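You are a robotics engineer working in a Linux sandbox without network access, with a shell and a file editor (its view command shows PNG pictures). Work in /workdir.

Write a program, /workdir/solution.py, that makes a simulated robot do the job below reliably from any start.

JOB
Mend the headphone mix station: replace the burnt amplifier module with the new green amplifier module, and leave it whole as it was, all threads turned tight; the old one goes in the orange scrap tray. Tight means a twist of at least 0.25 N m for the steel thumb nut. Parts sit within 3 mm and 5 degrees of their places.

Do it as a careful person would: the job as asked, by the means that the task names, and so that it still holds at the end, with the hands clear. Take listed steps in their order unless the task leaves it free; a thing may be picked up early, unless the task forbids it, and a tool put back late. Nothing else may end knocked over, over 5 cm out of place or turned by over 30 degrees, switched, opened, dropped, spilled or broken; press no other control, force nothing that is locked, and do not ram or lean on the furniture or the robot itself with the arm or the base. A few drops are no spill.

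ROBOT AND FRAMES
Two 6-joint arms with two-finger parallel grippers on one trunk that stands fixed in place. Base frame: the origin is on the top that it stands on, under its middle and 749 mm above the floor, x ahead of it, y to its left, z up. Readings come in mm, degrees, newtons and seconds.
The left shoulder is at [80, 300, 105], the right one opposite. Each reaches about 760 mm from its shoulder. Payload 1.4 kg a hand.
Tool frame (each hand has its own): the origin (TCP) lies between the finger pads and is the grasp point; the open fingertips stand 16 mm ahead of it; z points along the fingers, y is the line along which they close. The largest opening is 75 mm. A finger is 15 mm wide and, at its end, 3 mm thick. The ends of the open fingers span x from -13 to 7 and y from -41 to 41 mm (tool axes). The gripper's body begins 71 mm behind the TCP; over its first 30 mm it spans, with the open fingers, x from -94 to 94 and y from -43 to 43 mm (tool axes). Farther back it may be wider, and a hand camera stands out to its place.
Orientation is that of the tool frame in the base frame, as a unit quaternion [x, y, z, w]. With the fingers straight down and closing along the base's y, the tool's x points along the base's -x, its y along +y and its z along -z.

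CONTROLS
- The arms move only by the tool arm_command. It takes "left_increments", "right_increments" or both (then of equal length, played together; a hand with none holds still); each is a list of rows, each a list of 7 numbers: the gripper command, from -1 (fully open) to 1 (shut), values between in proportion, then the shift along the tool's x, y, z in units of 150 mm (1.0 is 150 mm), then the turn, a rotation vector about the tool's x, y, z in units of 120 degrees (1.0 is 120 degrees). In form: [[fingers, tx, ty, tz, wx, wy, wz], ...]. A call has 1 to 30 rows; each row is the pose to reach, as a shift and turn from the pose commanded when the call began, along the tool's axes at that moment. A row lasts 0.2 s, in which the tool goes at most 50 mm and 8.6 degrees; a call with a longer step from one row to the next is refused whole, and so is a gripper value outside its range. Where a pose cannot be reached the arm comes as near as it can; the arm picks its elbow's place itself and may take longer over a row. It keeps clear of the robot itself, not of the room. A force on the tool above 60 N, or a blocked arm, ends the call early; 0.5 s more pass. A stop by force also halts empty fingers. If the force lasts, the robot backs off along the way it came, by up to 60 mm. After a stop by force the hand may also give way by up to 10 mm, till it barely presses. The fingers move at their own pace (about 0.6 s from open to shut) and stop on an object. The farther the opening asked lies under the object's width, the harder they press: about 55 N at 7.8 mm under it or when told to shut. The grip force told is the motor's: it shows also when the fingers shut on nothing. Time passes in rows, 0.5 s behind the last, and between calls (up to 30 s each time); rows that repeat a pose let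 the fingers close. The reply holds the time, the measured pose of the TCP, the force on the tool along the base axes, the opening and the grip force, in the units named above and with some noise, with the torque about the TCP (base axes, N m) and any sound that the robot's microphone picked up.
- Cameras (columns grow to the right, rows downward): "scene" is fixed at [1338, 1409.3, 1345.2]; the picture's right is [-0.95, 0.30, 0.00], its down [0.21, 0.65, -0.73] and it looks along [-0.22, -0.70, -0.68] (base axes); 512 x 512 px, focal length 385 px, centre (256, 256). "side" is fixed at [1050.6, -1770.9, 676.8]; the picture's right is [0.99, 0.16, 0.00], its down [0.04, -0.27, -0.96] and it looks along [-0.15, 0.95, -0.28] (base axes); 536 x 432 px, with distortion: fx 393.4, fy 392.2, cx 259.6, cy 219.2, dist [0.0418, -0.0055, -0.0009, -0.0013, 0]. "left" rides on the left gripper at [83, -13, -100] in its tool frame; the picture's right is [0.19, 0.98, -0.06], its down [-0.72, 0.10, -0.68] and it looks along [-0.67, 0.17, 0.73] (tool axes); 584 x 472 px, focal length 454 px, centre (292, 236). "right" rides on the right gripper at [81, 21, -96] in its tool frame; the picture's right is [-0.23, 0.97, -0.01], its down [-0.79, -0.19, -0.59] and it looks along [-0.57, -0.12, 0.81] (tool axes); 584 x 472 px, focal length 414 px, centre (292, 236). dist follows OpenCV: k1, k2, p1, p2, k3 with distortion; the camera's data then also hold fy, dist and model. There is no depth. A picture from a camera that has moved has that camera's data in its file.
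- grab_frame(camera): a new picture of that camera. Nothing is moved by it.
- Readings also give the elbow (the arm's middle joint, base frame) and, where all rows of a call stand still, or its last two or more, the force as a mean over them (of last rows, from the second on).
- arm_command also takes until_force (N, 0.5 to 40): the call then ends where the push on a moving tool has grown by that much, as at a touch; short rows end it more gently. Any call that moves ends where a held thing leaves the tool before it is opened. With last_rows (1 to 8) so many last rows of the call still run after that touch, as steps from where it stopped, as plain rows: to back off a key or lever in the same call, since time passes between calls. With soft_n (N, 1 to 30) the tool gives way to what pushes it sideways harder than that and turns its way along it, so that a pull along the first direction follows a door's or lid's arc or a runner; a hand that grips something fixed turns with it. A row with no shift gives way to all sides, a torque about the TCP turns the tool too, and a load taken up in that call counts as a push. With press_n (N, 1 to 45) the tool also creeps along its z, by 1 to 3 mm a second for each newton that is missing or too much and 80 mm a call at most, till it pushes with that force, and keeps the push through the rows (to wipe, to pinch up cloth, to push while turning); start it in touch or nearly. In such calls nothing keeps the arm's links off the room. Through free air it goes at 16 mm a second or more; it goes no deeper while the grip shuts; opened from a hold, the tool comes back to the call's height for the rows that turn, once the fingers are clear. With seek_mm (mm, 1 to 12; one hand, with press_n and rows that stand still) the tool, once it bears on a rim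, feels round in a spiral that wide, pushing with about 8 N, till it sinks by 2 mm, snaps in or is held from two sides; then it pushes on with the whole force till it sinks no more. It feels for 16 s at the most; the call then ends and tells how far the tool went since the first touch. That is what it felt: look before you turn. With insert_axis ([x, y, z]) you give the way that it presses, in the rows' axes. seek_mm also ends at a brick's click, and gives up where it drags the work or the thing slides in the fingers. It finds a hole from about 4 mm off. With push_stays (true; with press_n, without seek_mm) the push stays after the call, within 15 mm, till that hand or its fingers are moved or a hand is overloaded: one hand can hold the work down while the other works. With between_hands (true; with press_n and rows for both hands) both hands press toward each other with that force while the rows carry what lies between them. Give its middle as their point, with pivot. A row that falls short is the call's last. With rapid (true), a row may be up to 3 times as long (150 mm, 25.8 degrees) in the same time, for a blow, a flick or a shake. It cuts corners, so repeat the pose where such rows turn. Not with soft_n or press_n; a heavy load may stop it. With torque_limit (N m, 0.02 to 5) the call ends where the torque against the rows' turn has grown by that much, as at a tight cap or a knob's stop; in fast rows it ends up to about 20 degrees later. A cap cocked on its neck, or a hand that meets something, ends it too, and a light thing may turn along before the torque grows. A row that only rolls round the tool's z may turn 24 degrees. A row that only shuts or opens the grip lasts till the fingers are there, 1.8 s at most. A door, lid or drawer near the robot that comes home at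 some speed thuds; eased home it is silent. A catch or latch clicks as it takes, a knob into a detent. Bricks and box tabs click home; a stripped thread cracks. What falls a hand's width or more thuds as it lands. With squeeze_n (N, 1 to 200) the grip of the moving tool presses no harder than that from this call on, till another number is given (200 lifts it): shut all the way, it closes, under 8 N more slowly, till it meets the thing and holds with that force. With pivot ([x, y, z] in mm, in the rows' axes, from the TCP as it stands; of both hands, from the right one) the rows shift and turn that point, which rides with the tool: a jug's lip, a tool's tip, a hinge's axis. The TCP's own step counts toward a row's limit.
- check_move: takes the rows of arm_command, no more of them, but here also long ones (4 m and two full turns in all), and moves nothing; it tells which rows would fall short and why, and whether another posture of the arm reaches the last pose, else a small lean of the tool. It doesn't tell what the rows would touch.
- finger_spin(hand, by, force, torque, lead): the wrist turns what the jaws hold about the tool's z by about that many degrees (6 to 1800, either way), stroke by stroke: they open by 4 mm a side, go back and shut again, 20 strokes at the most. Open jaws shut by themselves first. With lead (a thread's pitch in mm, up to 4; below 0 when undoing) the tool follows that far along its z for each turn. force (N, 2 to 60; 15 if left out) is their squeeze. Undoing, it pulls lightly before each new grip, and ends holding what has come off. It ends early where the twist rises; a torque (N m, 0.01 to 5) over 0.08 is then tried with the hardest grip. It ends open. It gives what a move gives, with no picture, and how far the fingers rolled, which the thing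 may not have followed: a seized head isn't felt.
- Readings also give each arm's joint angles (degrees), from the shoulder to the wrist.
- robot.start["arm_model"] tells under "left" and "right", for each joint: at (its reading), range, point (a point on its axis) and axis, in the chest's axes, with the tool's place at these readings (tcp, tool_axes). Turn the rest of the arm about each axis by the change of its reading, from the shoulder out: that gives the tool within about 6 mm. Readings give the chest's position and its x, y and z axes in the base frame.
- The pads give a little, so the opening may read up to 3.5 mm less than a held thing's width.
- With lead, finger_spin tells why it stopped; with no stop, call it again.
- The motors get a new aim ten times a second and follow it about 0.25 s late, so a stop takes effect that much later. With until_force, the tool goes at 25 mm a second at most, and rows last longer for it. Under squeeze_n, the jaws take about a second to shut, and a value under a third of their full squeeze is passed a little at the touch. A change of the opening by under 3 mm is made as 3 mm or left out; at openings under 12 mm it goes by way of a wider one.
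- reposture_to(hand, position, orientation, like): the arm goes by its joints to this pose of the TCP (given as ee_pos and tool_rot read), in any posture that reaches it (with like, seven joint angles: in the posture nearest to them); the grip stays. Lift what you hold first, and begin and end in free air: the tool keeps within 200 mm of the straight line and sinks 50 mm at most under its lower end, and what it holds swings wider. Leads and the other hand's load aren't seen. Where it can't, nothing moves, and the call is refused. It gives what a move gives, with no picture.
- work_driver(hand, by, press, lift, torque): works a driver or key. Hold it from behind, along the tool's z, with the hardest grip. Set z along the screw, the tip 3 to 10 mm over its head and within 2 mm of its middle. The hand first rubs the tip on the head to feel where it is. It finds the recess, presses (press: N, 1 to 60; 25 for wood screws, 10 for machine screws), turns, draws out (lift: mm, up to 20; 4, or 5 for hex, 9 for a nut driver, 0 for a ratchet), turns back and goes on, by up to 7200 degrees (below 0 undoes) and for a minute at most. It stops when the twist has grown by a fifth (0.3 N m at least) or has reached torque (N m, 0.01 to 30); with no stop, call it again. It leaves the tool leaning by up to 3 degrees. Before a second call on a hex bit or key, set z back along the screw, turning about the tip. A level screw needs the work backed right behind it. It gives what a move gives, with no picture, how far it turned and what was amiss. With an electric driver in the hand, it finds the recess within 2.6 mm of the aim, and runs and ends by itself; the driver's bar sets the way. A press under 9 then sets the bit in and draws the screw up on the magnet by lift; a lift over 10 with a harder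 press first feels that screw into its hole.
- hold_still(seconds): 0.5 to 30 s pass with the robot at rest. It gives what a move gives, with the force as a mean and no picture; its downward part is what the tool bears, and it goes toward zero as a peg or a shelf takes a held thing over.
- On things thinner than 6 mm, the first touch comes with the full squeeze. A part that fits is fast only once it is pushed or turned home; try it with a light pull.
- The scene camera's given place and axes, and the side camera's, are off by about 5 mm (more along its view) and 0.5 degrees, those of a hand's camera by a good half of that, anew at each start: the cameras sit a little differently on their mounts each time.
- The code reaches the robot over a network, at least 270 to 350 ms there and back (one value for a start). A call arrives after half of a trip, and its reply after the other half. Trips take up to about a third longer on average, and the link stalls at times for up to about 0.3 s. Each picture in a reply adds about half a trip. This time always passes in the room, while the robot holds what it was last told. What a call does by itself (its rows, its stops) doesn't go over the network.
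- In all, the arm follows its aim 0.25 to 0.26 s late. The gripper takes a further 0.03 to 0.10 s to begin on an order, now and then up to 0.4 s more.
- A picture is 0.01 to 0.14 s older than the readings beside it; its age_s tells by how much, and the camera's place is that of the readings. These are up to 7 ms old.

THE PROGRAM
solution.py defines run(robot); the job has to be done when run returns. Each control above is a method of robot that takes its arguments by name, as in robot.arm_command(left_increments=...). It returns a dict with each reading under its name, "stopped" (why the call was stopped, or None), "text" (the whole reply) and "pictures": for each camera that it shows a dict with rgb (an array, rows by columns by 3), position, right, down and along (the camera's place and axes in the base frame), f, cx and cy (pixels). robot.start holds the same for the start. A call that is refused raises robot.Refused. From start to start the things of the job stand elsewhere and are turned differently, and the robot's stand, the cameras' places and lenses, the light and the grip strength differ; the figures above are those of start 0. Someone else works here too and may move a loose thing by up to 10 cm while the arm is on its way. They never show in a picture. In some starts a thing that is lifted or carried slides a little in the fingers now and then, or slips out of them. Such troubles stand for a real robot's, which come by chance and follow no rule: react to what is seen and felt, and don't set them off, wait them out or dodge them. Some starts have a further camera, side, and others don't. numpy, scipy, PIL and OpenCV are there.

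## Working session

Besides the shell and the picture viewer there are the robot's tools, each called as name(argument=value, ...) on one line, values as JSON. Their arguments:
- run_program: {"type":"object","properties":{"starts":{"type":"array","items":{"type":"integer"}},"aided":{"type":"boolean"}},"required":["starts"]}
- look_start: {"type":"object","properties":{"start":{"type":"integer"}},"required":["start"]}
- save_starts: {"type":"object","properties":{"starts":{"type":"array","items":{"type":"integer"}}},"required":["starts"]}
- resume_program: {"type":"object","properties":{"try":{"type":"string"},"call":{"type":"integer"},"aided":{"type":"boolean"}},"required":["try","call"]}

Start 0 reads:
t: 0.0
left_ee_pos: [397.2, 294.4, 114.5]
left_tool_rot: [-0.001, 1.0, -0.005, -0.005]
left_contact_force: [0.5, -0.3, -0.3]
left_torque: [0.02, 0.0, 0.01]
left_width: 75.0
left_gripper_force: 0.0
left_joint angles: [0.6, 25.0, 0.0, 76.4, 79.1, 89.4, 0.7]
left_elbow: [191.9, 298.8, 344.0]
right_ee_pos: [399.9, -294.7, 119.2]
right_tool_rot: [0.001, 1.0, 0.004, -0.008]
right_contact_force: [0.0, 0.0, -0.3]
right_torque: [-0.03, 0.01, 0.01]
right_width: 75.0
right_gripper_force: 0.1
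right_joint angles: [0.6, 26.0, 0.0, 74.0, 80.9, 89.5, 0.7]
right_elbow: [196.1, -298.8, 342.0]
chest position: [0.0, 0.1, 105.0]
chest axes: [[1.0, 0.0, 0.0], [0.0, 1.0, 0.0], [0.0, 0.0, 1.0]]
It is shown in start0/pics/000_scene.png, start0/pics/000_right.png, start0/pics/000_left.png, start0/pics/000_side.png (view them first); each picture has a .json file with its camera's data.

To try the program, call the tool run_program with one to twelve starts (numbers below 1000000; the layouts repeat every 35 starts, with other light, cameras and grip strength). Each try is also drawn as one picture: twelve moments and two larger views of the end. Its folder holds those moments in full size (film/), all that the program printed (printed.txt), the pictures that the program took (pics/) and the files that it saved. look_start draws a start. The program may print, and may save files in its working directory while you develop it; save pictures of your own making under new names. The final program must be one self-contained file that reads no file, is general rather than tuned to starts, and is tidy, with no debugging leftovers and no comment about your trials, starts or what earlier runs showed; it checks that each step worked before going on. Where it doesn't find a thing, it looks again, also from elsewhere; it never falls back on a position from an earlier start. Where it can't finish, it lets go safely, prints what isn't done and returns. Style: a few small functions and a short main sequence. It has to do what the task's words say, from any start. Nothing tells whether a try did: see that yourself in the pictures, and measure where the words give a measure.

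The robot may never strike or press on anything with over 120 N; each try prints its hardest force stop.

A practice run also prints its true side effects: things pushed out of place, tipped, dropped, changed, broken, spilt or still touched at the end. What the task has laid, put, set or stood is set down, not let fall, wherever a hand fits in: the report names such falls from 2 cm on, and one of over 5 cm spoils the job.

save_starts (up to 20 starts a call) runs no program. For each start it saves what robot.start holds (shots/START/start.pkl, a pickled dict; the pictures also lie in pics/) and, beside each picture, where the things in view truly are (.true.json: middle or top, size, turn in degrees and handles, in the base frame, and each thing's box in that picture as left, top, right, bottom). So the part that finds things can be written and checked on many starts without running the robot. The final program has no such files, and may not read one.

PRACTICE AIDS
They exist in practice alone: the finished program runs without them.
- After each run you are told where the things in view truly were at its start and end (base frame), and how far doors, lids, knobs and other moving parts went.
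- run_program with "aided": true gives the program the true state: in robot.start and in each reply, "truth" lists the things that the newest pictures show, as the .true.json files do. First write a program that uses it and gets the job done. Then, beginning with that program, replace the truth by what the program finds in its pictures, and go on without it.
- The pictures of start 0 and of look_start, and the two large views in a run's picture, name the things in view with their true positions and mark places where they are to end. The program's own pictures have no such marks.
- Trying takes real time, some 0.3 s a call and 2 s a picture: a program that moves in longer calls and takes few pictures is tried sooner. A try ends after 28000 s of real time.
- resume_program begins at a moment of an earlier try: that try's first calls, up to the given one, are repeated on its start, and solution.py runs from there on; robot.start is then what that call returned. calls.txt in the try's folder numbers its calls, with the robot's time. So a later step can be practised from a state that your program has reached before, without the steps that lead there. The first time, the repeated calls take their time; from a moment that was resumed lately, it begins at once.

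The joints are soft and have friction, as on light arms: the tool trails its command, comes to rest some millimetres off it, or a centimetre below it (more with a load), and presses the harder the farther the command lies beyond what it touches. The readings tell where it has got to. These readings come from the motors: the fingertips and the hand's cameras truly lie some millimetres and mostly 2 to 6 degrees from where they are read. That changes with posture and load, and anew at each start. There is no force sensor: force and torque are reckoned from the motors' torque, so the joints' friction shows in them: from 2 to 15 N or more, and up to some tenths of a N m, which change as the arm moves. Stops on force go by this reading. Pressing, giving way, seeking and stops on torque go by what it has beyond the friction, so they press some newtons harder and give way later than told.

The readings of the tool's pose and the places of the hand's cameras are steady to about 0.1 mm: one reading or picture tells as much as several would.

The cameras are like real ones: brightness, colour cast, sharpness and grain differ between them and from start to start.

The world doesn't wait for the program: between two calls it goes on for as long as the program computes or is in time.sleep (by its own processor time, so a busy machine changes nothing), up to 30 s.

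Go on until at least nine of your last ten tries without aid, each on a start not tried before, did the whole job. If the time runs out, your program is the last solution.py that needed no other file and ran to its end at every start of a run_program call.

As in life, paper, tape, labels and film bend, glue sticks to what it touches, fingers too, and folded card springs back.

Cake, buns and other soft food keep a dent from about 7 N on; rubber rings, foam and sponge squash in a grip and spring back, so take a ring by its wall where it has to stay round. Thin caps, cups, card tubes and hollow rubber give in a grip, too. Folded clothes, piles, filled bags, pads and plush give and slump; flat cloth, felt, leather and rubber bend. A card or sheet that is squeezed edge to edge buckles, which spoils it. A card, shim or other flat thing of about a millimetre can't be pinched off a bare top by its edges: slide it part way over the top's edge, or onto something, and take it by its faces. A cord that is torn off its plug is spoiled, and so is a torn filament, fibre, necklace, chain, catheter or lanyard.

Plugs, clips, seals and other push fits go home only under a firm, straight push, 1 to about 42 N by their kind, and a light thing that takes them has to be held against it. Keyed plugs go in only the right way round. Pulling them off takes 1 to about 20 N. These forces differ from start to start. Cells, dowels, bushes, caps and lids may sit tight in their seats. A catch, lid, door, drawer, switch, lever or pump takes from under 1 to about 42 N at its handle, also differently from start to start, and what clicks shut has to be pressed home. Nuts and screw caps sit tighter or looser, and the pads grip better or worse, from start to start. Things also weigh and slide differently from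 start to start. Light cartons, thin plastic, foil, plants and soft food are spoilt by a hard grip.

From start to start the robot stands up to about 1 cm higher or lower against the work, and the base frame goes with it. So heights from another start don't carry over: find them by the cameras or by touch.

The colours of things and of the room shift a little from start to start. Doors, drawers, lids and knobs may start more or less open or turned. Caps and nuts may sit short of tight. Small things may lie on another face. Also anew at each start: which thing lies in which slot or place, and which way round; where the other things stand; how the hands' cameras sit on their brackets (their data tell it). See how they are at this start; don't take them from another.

```bash
cd /workdir; ls -laR . | head -50; cat start0/pics/*.json | head -150; nproc; free -g; python3 -c "import cv2, scipy, numpy; print(cv2.__version__, scipy.__version__, numpy.__version__)"
```

```text
.:
total 16
drwxr-xr-x  4 agent agent 4096 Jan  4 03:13 .
drwxr-xr-x 22 root  root  4096 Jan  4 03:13 ..
drwxr-xr-x  2 agent agent 4096 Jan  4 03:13 pics
drwxr-xr-x  3 agent agent 4096 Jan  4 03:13 start0

./pics:
total 8
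drwxr-xr-x 2 agent agent 4096 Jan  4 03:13 .
drwxr-xr-x 4 agent agent 4096 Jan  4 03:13 ..

./start0:
total 12
drwxr-xr-x 3 agent agent 4096 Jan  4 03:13 .
drwxr-xr-x 4 agent agent 4096 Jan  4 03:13 ..
drwxr-xr-x 2 agent agent 4096 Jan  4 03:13 pics

./start0/pics:
total 1672
drwxr-xr-x 2 agent agent   4096 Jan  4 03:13 .
drwxr-xr-x 3 agent agent   4096 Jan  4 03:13 ..
-rw-r--r-- 1 agent agent    195 Jan  1  1970 000_left.json
-rw-r--r-- 1 agent agent 379050 Jan  1  1970 000_left.png
-rw-r--r-- 1 agent agent    197 Jan  1  1970 000_right.json
-rw-r--r-- 1 agent agent 373544 Jan  1  1970 000_right.png
-rw-r--r-- 1 agent agent    196 Jan  1  1970 000_scene.json
-rw-r--r-- 1 agent agent 519910 Jan  1  1970 000_scene.png
-rw-r--r-- 1 agent agent    276 Jan  1  1970 000_side.json
-rw-r--r-- 1 agent agent 407982 Jan  1  1970 000_side.png
{"position": [314.4, 281.9, 215.6], "right": [-0.1877, 0.9811, 0.0477], "down": [0.7287, 0.1065, 0.6765], "along": [0.6587, 0.1616, -0.7348], "f": 454.0, "cx": 292.0, "cy": 236.0, "age_s": 0.038}{"position": [320.1, -273.9, 217.4], "right": [0.2316, 0.9726, 0.0191], "down": [0.7935, -0.2003, 0.5746], "along": [0.5628, -0.1179, -0.8181], "f": 414.0, "cx": 292.0, "cy": 236.0, "age_s": 0.045}{"position": [1338.0, 1409.3, 1345.2], "right": [-0.9532, 0.3024, 0.0], "down": [0.206, 0.6494, -0.732], "along": [-0.2214, -0.6977, -0.6813], "f": 385.0, "cx": 256.0, "cy": 256.0, "age_s": 0.083}{"position": [1050.6, -1770.9, 676.8], "right": [0.9878, 0.1559, 0.0], "down": [0.0429, -0.272, -0.9613], "along": [-0.1498, 0.9496, -0.2754], "f": 393.4, "cx": 259.6, "cy": 219.2, "fy": 392.2, "dist": [0.0418, -0.0055, -0.0009, -0.0013, 0], "model": "radial", "age_s": 0.044}2
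               total        used        free      shared  buff/cache   available
Mem:               3           0           3           0           0           3
Swap:              0           0           0
4.12.0 1.16.1 2.3.5
```

View /workdir/start0/pics/000_scene.png

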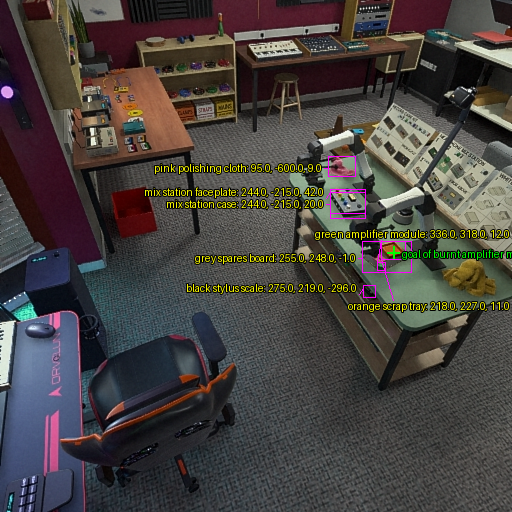

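View /workdir/start0/pics/000_right.png

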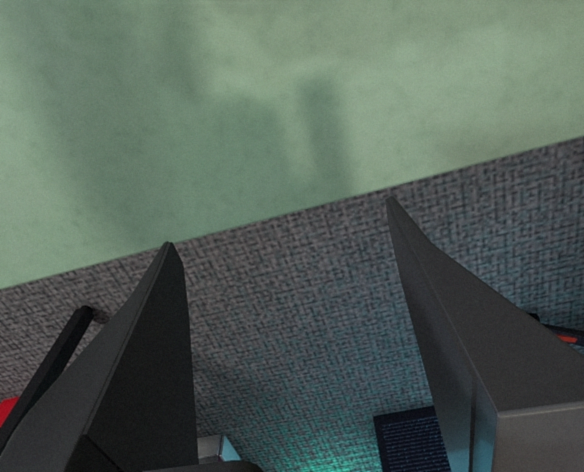

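View /workdir/start0/pics/000_left.png

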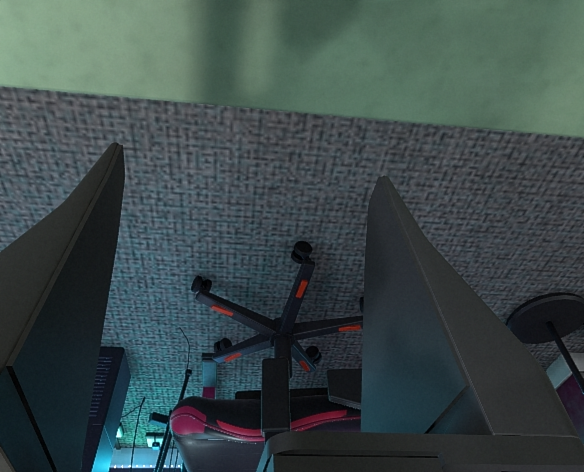

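View /workdir/start0/pics/000_side.png

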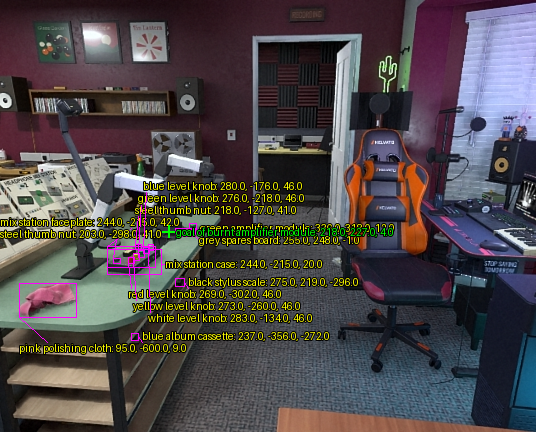

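save_starts(starts=[0,1,2,3,4,5,6,7,8,9,10,11,12,13,14,15,16,17,18,19])

```text
shots/0: start.pkl, pics/000_scene.true.json, pics/000_right.true.json, pics/000_left.true.json, pics/000_side.true.json
shots/1: start.pkl, pics/000_scene.true.json, pics/000_right.true.json, pics/000_left.true.json, pics/000_side.true.json
shots/2: start.pkl, pics/000_scene.true.json, pics/000_right.true.json, pics/000_left.true.json, pics/000_side.true.json
shots/3: start.pkl, pics/000_scene.true.json, pics/000_right.true.json, pics/000_left.true.json, pics/000_side.true.json
shots/4: start.pkl, pics/000_scene.true.json, pics/000_right.true.json, pics/000_left.true.json, pics/000_side.true.json
shots/5: start.pkl, pics/000_scene.true.json, pics/000_right.true.json, pics/000_left.true.json, pics/000_side.true.json
shots/6: start.pkl, pics/000_scene.true.json, pics/000_right.true.json, pics/000_left.true.json, pics/000_side.true.json
shots/7: start.pkl, pics/000_scene.true.json, pics/000_right.true.json, pics/000_left.true.json, pics/000_side.true.json
shots/8: start.pkl, pics/000_scene.true.json, pics/000_right.true.json, pics/000_left.true.json, pics/000_side.true.json
shots/9: start.pkl, pics/000_scene.true.json, pics/000_right.true.json, pics/000_left.true.json, pics/000_side.true.json
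shots/10: start.pkl, pics/000_scene.true.json, pics/000_right.true.json, pics/000_left.true.json, pics/000_side.true.json
shots/11: start.pkl, pics/000_scene.true.json, pics/000_right.true.json, pics/000_left.true.json, pics/000_side.true.json
shots/12: start.pkl, pics/000_scene.true.json, pics/000_right.true.json, pics/000_left.true.json, pics/000_side.true.json
shots/13: start.pkl, pics/000_scene.true.json, pics/000_right.true.json, pics/000_left.true.json, pics/000_side.true.json
start 14: the simulator could not run this start; take another
shots/15: start.pkl, pics/000_scene.true.json, pics/000_right.true.json, pics/000_left.true.json, pics/000_side.true.json
shots/16: start.pkl, pics/000_scene.true.json, pics/000_right.true.json, pics/000_left.true.json, pics/000_side.true.json
shots/17: start.pkl, pics/000_scene.true.json, pics/000_right.true.json, pics/000_left.true.json, pics/000_side.true.json
shots/18: start.pkl, pics/000_scene.true.json, pics/000_right.true.json, pics/000_left.true.json, pics/000_side.true.json
shots/19: start.pkl, pics/000_scene.true.json, pics/000_right.true.json, pics/000_left.true.json, pics/000_side.true.json
```

look_start(start=1)

```text
t: 0.0
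left_ee_pos: [396.6, 293.8, 115.4]
left_tool_rot: [0.0, 1.0, -0.007, -0.008]
left_contact_force: [-0.1, 1.3, 0.7]
left_torque: [0.02, -0.02, -0.02]
left_width: 75.0
left_gripper_force: 0.1
left_joint angles: [0.6, 25.2, 0.0, 76.1, 79.7, 89.2, 0.5]
left_elbow: [191.9, 298.9, 344.0]
right_ee_pos: [398.1, -294.7, 120.2]
right_tool_rot: [0.002, 1.0, 0.005, -0.012]
right_contact_force: [0.2, 0.7, 0.0]
right_torque: [-0.03, 0.02, 0.01]
right_width: 75.0
right_gripper_force: 0.1
right_joint angles: [0.5, 26.1, 0.0, 73.7, 81.6, 89.4, 0.7]
right_elbow: [196.2, -299.1, 342.2]
chest position: [-0.0, -0.1, 105.0]
chest axes: [[1.0, 0.0, 0.0], [0.0, 1.0, 0.0], [0.0, 0.0, 1.0]]
pictures: runs/002_start1/pics/000_scene.png, runs/002_start1/pics/000_right.png, runs/002_start1/pics/000_left.png, runs/002_start1/pics/000_side.png
```

```bash
cd /workdir; ls shots/0 shots/0/pics; cat shots/0/pics/000_scene.true.json; echo; cat shots/0/pics/000_side.true.json; python3 -c "
import pickle
d=pickle.load(open('shots/0/start.pkl','rb'))
for k,v in d.items():
    if k!='pictures': print(k, v)
print({k:{a:(b if a!='rgb' else b.shape) for a,b in v.items()} for k,v in d['pictures'].items()})
"
```

```text
shots/0:
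pics
start.pkl

shots/0/pics:
000_left.json
000_left.png
000_left.true.json
000_right.json
000_right.png
000_right.true.json
000_scene.json
000_scene.png
000_scene.true.json
000_side.json
000_side.png
000_side.true.json
{"time_s": 0.0, "things": [{"name": "mix station case", "centre": [244.0, -215.0, 20.0], "size": [220.0, 130.0, 58.0], "yaw": 85.0, "tilt": 0, "foot_top_z": [-9.0, 49.0], "box": [330, 192, 365, 218]}, {"name": "mix station faceplate", "centre": [244.0, -215.0, 42.0], "size": [220.0, 130.0, 23.0], "yaw": 85.0, "tilt": 0, "foot_top_z": [31.0, 54.0], "box": [330, 189, 365, 213]}, {"name": "green amplifier module", "centre": [336.0, 318.0, 12.0], "size": [30.0, 30.0, 24.0], "yaw": 138.0, "tilt": 0, "foot_top_z": [0.0, 24.0], "box": [377, 262, 385, 270]}, {"name": "steel thumb nut", "centre": [203.0, -298.0, 41.0], "size": [24.0, 24.0, 15.0], "yaw": 85.0, "tilt": 0, "foot_top_z": [34.0, 49.0]}, {"name": "steel thumb nut", "centre": [218.0, -127.0, 41.0], "size": [24.0, 24.0, 15.0], "yaw": 85.0, "tilt": 0, "foot_top_z": [34.0, 49.0]}, {"name": "red level knob", "centre": [269.0, -302.0, 46.0], "size": [23.0, 23.0, 22.0], "yaw": 85.0, "tilt": 0, "foot_top_z": [35.0, 57.0]}, {"name": "yellow level knob", "centre": [273.0, -260.0, 46.0], "size": [23.0, 23.0, 22.0], "yaw": 85.0, "tilt": 0, "foot_top_z": [35.0, 57.0]}, {"name": "green level knob", "centre": [276.0, -218.0, 46.0], "size": [23.0, 23.0, 22.0], "yaw": 85.0, "tilt": 0, "foot_top_z": [35.0, 57.0]}, {"name": "blue level knob", "centre": [280.0, -176.0, 46.0], "size": [23.0, 23.0, 22.0], "yaw": 85.0, "tilt": 0, "foot_top_z": [35.0, 57.0]}, {"name": "white level knob", "centre": [283.0, -134.0, 46.0], "size": [23.0, 23.0, 22.0], "yaw": 85.0, "tilt": 0, "foot_top_z": [35.0, 57.0]}, {"name": "orange scrap tray",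 "top": [218.0, 227.0, 4.0], "size": [80.0, 80.0], "yaw": -89.0}, {"name": "grey spares board", "centre": [255.0, 248.0, -1.0], "size": [130.0, 220.0, 16.0], "yaw": 105.0, "tilt": 0, "foot_top_z": [-9.0, 7.0], "box": [362, 241, 411, 272]}, {"name": "orange scrap tray", "centre": [218.0, 227.0, 11.0], "size": [90.0, 90.0, 22.0], "yaw": -89.0, "tilt": 0, "foot_top_z": [0.0, 22.0], "box": [381, 241, 405, 259]}, {"name": "blue album cassette", "centre": [237.0, -356.0, -272.0], "size": [109.0, 17.0, 70.0], "yaw": -172.0, "tilt": 0, "foot_top_z": [-307.0, -237.0]}, {"name": "black stylus scale", "centre": [275.0, 219.0, -296.0], "size": [66.0, 36.0, 22.0], "yaw": 98.0, "tilt": 0, "foot_top_z": [-307.0, -285.0], "box": [363, 285, 375, 297]}, {"name": "pink polishing cloth", "centre": [95.0, -600.0, 9.0], "corners": [[192.0, -581.0, -9.0], [72.0, -485.0, 6.0], [3.0, -545.0, -9.0], [110.0, -711.0, -8.0]], "top_z": 47.0, "own_corners": [[110.0, -711.0, -8.0], [89.0, -618.0, -9.0], [3.0, -545.0, -9.0], [192.0, -581.0, -9.0]], "lies_open": 0.32, "box": [328, 156, 355, 176]}]}
{"time_s": 0.0, "things": [{"name": "mix station case", "centre": [244.0, -215.0, 20.0], "size": [220.0, 130.0, 58.0], "yaw": 85.0, "tilt": 0, "foot_top_z": [-9.0, 49.0], "box": [107, 249, 161, 274]}, {"name": "mix station faceplate", "centre": [244.0, -215.0, 42.0], "size": [220.0, 130.0, 23.0], "yaw": 85.0, "tilt": 0, "foot_top_z": [31.0, 54.0], "box": [107, 246, 155, 267]}, {"name": "green amplifier module", "centre": [336.0, 318.0, 12.0], "size": [30.0, 30.0, 24.0], "yaw": 138.0, "tilt": 0, "foot_top_z": [0.0, 24.0], "box": [189, 223, 196, 229]}, {"name": "steel thumb nut", "centre": [203.0, -298.0, 41.0], "size": [24.0, 24.0, 15.0], "yaw": 85.0, "tilt": 0, "foot_top_z": [34.0, 49.0], "box": [113, 258, 120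, 263]}, {"name": "steel thumb nut", "centre": [218.0, -127.0, 41.0], "size": [24.0, 24.0, 15.0], "yaw": 85.0, "tilt": 0, "foot_top_z": [34.0, 49.0], "box": [135, 244, 141, 249]}, {"name": "red level knob", "centre": [269.0, -302.0, 46.0], "size": [23.0, 23.0, 22.0], "yaw": 85.0, "tilt": 0, "foot_top_z": [35.0, 57.0], "box": [128, 257, 134, 263]}, {"name": "yellow level knob", "centre": [273.0, -260.0, 46.0], "size": [23.0, 23.0, 22.0], "yaw": 85.0, "tilt": 0, "foot_top_z": [35.0, 57.0], "box": [133, 253, 139, 260]}, {"name": "green level knob", "centre": [276.0, -218.0, 46.0], "size": [23.0, 23.0, 22.0], "yaw": 85.0, "tilt": 0, "foot_top_z": [35.0, 57.0], "box": [138, 250, 144, 257]}, {"name": "blue level knob", "centre": [280.0, -176.0, 46.0], "size": [23.0, 23.0, 22.0], "yaw": 85.0, "tilt": 0, "foot_top_z": [35.0, 57.0], "box": [143, 247, 149, 253]}, {"name": "white level knob", "centre": [283.0, -134.0, 46.0], "size": [23.0, 23.0, 22.0], "yaw": 85.0, "tilt": 0, "foot_top_z": [35.0, 57.0], "box": [148, 244, 153, 250]}, {"name": "orange scrap tray", "top": [218.0, 227.0, 4.0], "size": [80.0, 80.0], "yaw": -89.0}, {"name": "grey spares board", "centre": [255.0, 248.0, -1.0], "size": [130.0, 220.0, 16.0], "yaw": 105.0, "tilt": 0, "foot_top_z": [-9.0, 7.0], "box": [175, 228, 195, 236]}, {"name": "orange scrap tray", "centre": [218.0, 227.0, 11.0], "size": [90.0, 90.0, 22.0], "yaw": -89.0, "tilt": 0, "foot_top_z": [0.0, 22.0]}, {"name": "blue album cassette", "centre": [237.0, -356.0, -272.0], "size": [109.0, 17.0, 70.0], "yaw": -172.0, "tilt": 0, "foot_top_z": [-307.0, -237.0], "box": [131, 333, 138, 340]}, {"name": "black stylus scale", "centre": [275.0, 219.0, -296.0], "size": [66.0, 36.0, 22.0], "yaw": 98.0, "tilt": 0, "foot_top_z": [-307.0, -285.0], "box": [175, 278,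 184, 286]}, {"name": "pink polishing cloth", "centre": [95.0, -600.0, 9.0], "corners": [[192.0, -581.0, -9.0], [72.0, -485.0, 6.0], [3.0, -545.0, -9.0], [110.0, -711.0, -8.0]], "top_z": 47.0, "own_corners": [[110.0, -711.0, -8.0], [89.0, -618.0, -9.0], [3.0, -545.0, -9.0], [192.0, -581.0, -9.0]], "lies_open": 0.32, "box": [19, 283, 76, 317]}]}stopped None
text t: 0.0
left_ee_pos: [397.2, 294.4, 114.5]
left_tool_rot: [-0.001, 1.0, -0.005, -0.005]
left_contact_force: [0.5, -0.3, -0.3]
left_torque: [0.02, 0.0, 0.01]
left_width: 75.0
left_gripper_force: 0.0
left_joint angles: [0.6, 25.0, 0.0, 76.4, 79.1, 89.4, 0.7]
left_elbow: [191.9, 298.8, 344.0]
right_ee_pos: [399.9, -294.7, 119.2]
right_tool_rot: [0.001, 1.0, 0.004, -0.008]
right_contact_force: [0.0, 0.0, -0.3]
right_torque: [-0.03, 0.01, 0.01]
right_width: 75.0
right_gripper_force: 0.1
right_joint angles: [0.6, 26.0, 0.0, 74.0, 80.9, 89.5, 0.7]
right_elbow: [196.1, -298.8, 342.0]
chest position: [0.0, 0.1, 105.0]
chest axes: [[1.0, 0.0, 0.0], [0.0, 1.0, 0.0], [0.0, 0.0, 1.0]]
t 0.0
left_ee_pos [397.2, 294.4, 114.5]
left_tool_rot [-0.001, 1.0, -0.005, -0.005]
left_contact_force [0.5, -0.3, -0.3]
left_torque [0.02, 0.0, 0.01]
left_width 75.0
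left_gripper_force 0.0
left_joint angles [0.6, 25.0, 0.0, 76.4, 79.1, 89.4, 0.7]
left_elbow [191.9, 298.8, 344.0]
right_ee_pos [399.9, -294.7, 119.2]
right_tool_rot [0.001, 1.0, 0.004, -0.008]
right_contact_force [0.0, 0.0, -0.3]
right_torque [-0.03, 0.01, 0.01]
right_width 75.0
right_gripper_force 0.1
right_joint angles [0.6, 26.0, 0.0, 74.0, 80.9, 89.5, 0.7]
right_elbow [196.1, -298.8, 342.0]
chest position [0.0, 0.1, 105.0]
chest axes [[1.0, 0.0, 0.0], [0.0, 1.0, 0.0], [0.0, 0.0, 1.0]]
arm_model {'left': {'at': [0.58, 25.03, 0.01, 76.43, 79.15, 89.37, 0.65], 'range': [[-148.0, 173.0], [-88.0, 118.0], [0.0, 0.0], [2.0, 175.0], [-88.0, 88.0], [2.0, 178.0], [-118.0, 118.0]], 'point': [[60.0, 300.0, -40.9], [80.0, 299.8, 0.0], [80.0, 299.8, 0.0], [191.7, 298.6, 239.2], [443.7, 296.1, 249.4], [482.4, 295.7, 175.0], [442.5, 295.7, 140.1]], 'axis': [[0.0, 0.0, -1.0], [0.0101, 0.9999, 0.0], [0.0, 0.0, 0.0], [0.0101, 0.9999, 0.0], [0.0101, 0.9999, 0.0], [0.9999, -0.0101, -0.0105], [0.0106, 0.0108, 0.9999]], 'slides': [False, False, False, False, False, False, False], 'tcp': [397.2, 294.3, 9.6], 'tool_axes': [[-0.9999, -0.0013, 0.0106], [-0.0014, 0.9999, -0.0108], [-0.0106, -0.0108, -0.9999]]}, 'right': {'at': [0.58, 26.02, 0.0, 74.03, 80.86, 89.47, 0.69], 'range': [[-148.0, 173.0], [-88.0, 118.0], [0.0, 0.0], [2.0, 175.0], [-88.0, 88.0], [2.0, 178.0], [-118.0, 118.0]], 'point': [[60.0, -300.0, -40.9], [80.0, -299.8, 0.0], [80.0, -299.8, 0.0], [195.8, -298.6, 237.3], [447.5, -296.1, 253.6], [485.8, -295.7, 179.0], [445.8, -295.8, 144.3]], 'axis': [[0.0, 0.0, 1.0], [-0.01, 1.0, 0.0], [0.0, 0.0, 0.0], [-0.01, 1.0, 0.0], [-0.01, 1.0, 0.0], [-0.9998, -0.01, 0.0159], [-0.016, 0.0091, -0.9998]], 'slides': [False, False, False, False, False, False, False], 'tcp': [399.7, -294.5, 14.1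], 'tool_axes': [[-0.9999, 0.0019, 0.016], [0.0021, 1.0, 0.0091], [-0.016, 0.0091, -0.9998]]}}
{'scene': {'position': array([1338. , 1409.3, 1345.2]), 'right': array([-0.9532,  0.3024,  0.    ]), 'down': array([ 0.206 ,  0.6494, -0.732 ]), 'along': array([-0.2214, -0.6977, -0.6813]), 'f': 385.0, 'cx': 256.0, 'cy': 256.0, 'age_s': 0.083, 'rgb': (512, 512, 3)}, 'right': {'position': array([ 320.1, -273.9,  217.4]), 'right': array([0.2316, 0.9726, 0.0191]), 'down': array([ 0.7935, -0.2003,  0.5746]), 'along': array([ 0.5628, -0.1179, -0.8181]), 'f': 414.0, 'cx': 292.0, 'cy': 236.0, 'age_s': 0.045, 'rgb': (472, 584, 3)}, 'left': {'position': array([314.4, 281.9, 215.6]), 'right': array([-0.1877,  0.9811,  0.0477]), 'down': array([0.7287, 0.1065, 0.6765]), 'along': array([ 0.6587,  0.1616, -0.7348]), 'f': 454.0, 'cx': 292.0, 'cy': 236.0, 'age_s': 0.038, 'rgb': (472, 584, 3)}, 'side': {'position': array([ 1050.6, -1770.9,   676.8]), 'right': array([0.9878, 0.1559, 0.    ]), 'down': array([ 0.0429, -0.272 , -0.9613]), 'along': array([-0.1498,  0.9496, -0.2754]), 'f': 393.4, 'cx': 259.6, 'cy': 219.2, 'fy': 392.2, 'dist': array([ 0.0418, -0.0055, -0.0009, -0.0013,  0.    ]), 'model': 'radial', 'age_s': 0.044, 'rgb': (432, 536, 3)}}
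```

View /workdir/runs/002_start1/pics/000_scene.png

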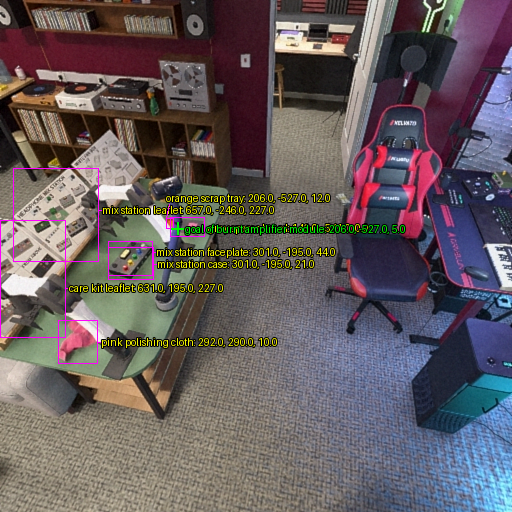

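save_starts(starts=[20,21,22,23,24,25,26,27,28,29,30,31,32,33,34,35,36,49])

```text
shots/20: start.pkl, pics/000_scene.true.json, pics/000_right.true.json, pics/000_left.true.json, pics/000_side.true.json
shots/21: start.pkl, pics/000_scene.true.json, pics/000_right.true.json, pics/000_left.true.json, pics/000_side.true.json
shots/22: start.pkl, pics/000_scene.true.json, pics/000_right.true.json, pics/000_left.true.json, pics/000_side.true.json
shots/23: start.pkl, pics/000_scene.true.json, pics/000_right.true.json, pics/000_left.true.json, pics/000_side.true.json
shots/24: start.pkl, pics/000_scene.true.json, pics/000_right.true.json, pics/000_left.true.json, pics/000_side.true.json
shots/25: start.pkl, pics/000_scene.true.json, pics/000_right.true.json, pics/000_left.true.json, pics/000_side.true.json
shots/26: start.pkl, pics/000_scene.true.json, pics/000_right.true.json, pics/000_left.true.json, pics/000_side.true.json
shots/27: start.pkl, pics/000_scene.true.json, pics/000_right.true.json, pics/000_left.true.json, pics/000_side.true.json
shots/28: start.pkl, pics/000_scene.true.json, pics/000_right.true.json, pics/000_left.true.json, pics/000_side.true.json
shots/29: start.pkl, pics/000_scene.true.json, pics/000_right.true.json, pics/000_left.true.json, pics/000_side.true.json
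shots/30: start.pkl, pics/000_scene.true.json, pics/000_right.true.json, pics/000_left.true.json, pics/000_side.true.json
shots/31: start.pkl, pics/000_scene.true.json, pics/000_right.true.json, pics/000_left.true.json, pics/000_side.true.json
shots/32: start.pkl, pics/000_scene.true.json, pics/000_right.true.json, pics/000_left.true.json, pics/000_side.true.json
shots/33: start.pkl, pics/000_scene.true.json, pics/000_right.true.json, pics/000_left.true.json, pics/000_side.true.json
shots/34: start.pkl, pics/000_scene.true.json, pics/000_right.true.json, pics/000_left.true.json, pics/000_side.true.json
shots/35: start.pkl, pics/000_scene.true.json, pics/000_right.true.json, pics/000_left.true.json, pics/000_side.true.json
shots/36: start.pkl, pics/000_scene.true.json, pics/000_right.true.json, pics/000_left.true.json, pics/000_side.true.json
shots/49: start.pkl, pics/000_scene.true.json, pics/000_right.true.json, pics/000_left.true.json, pics/000_side.true.json
```

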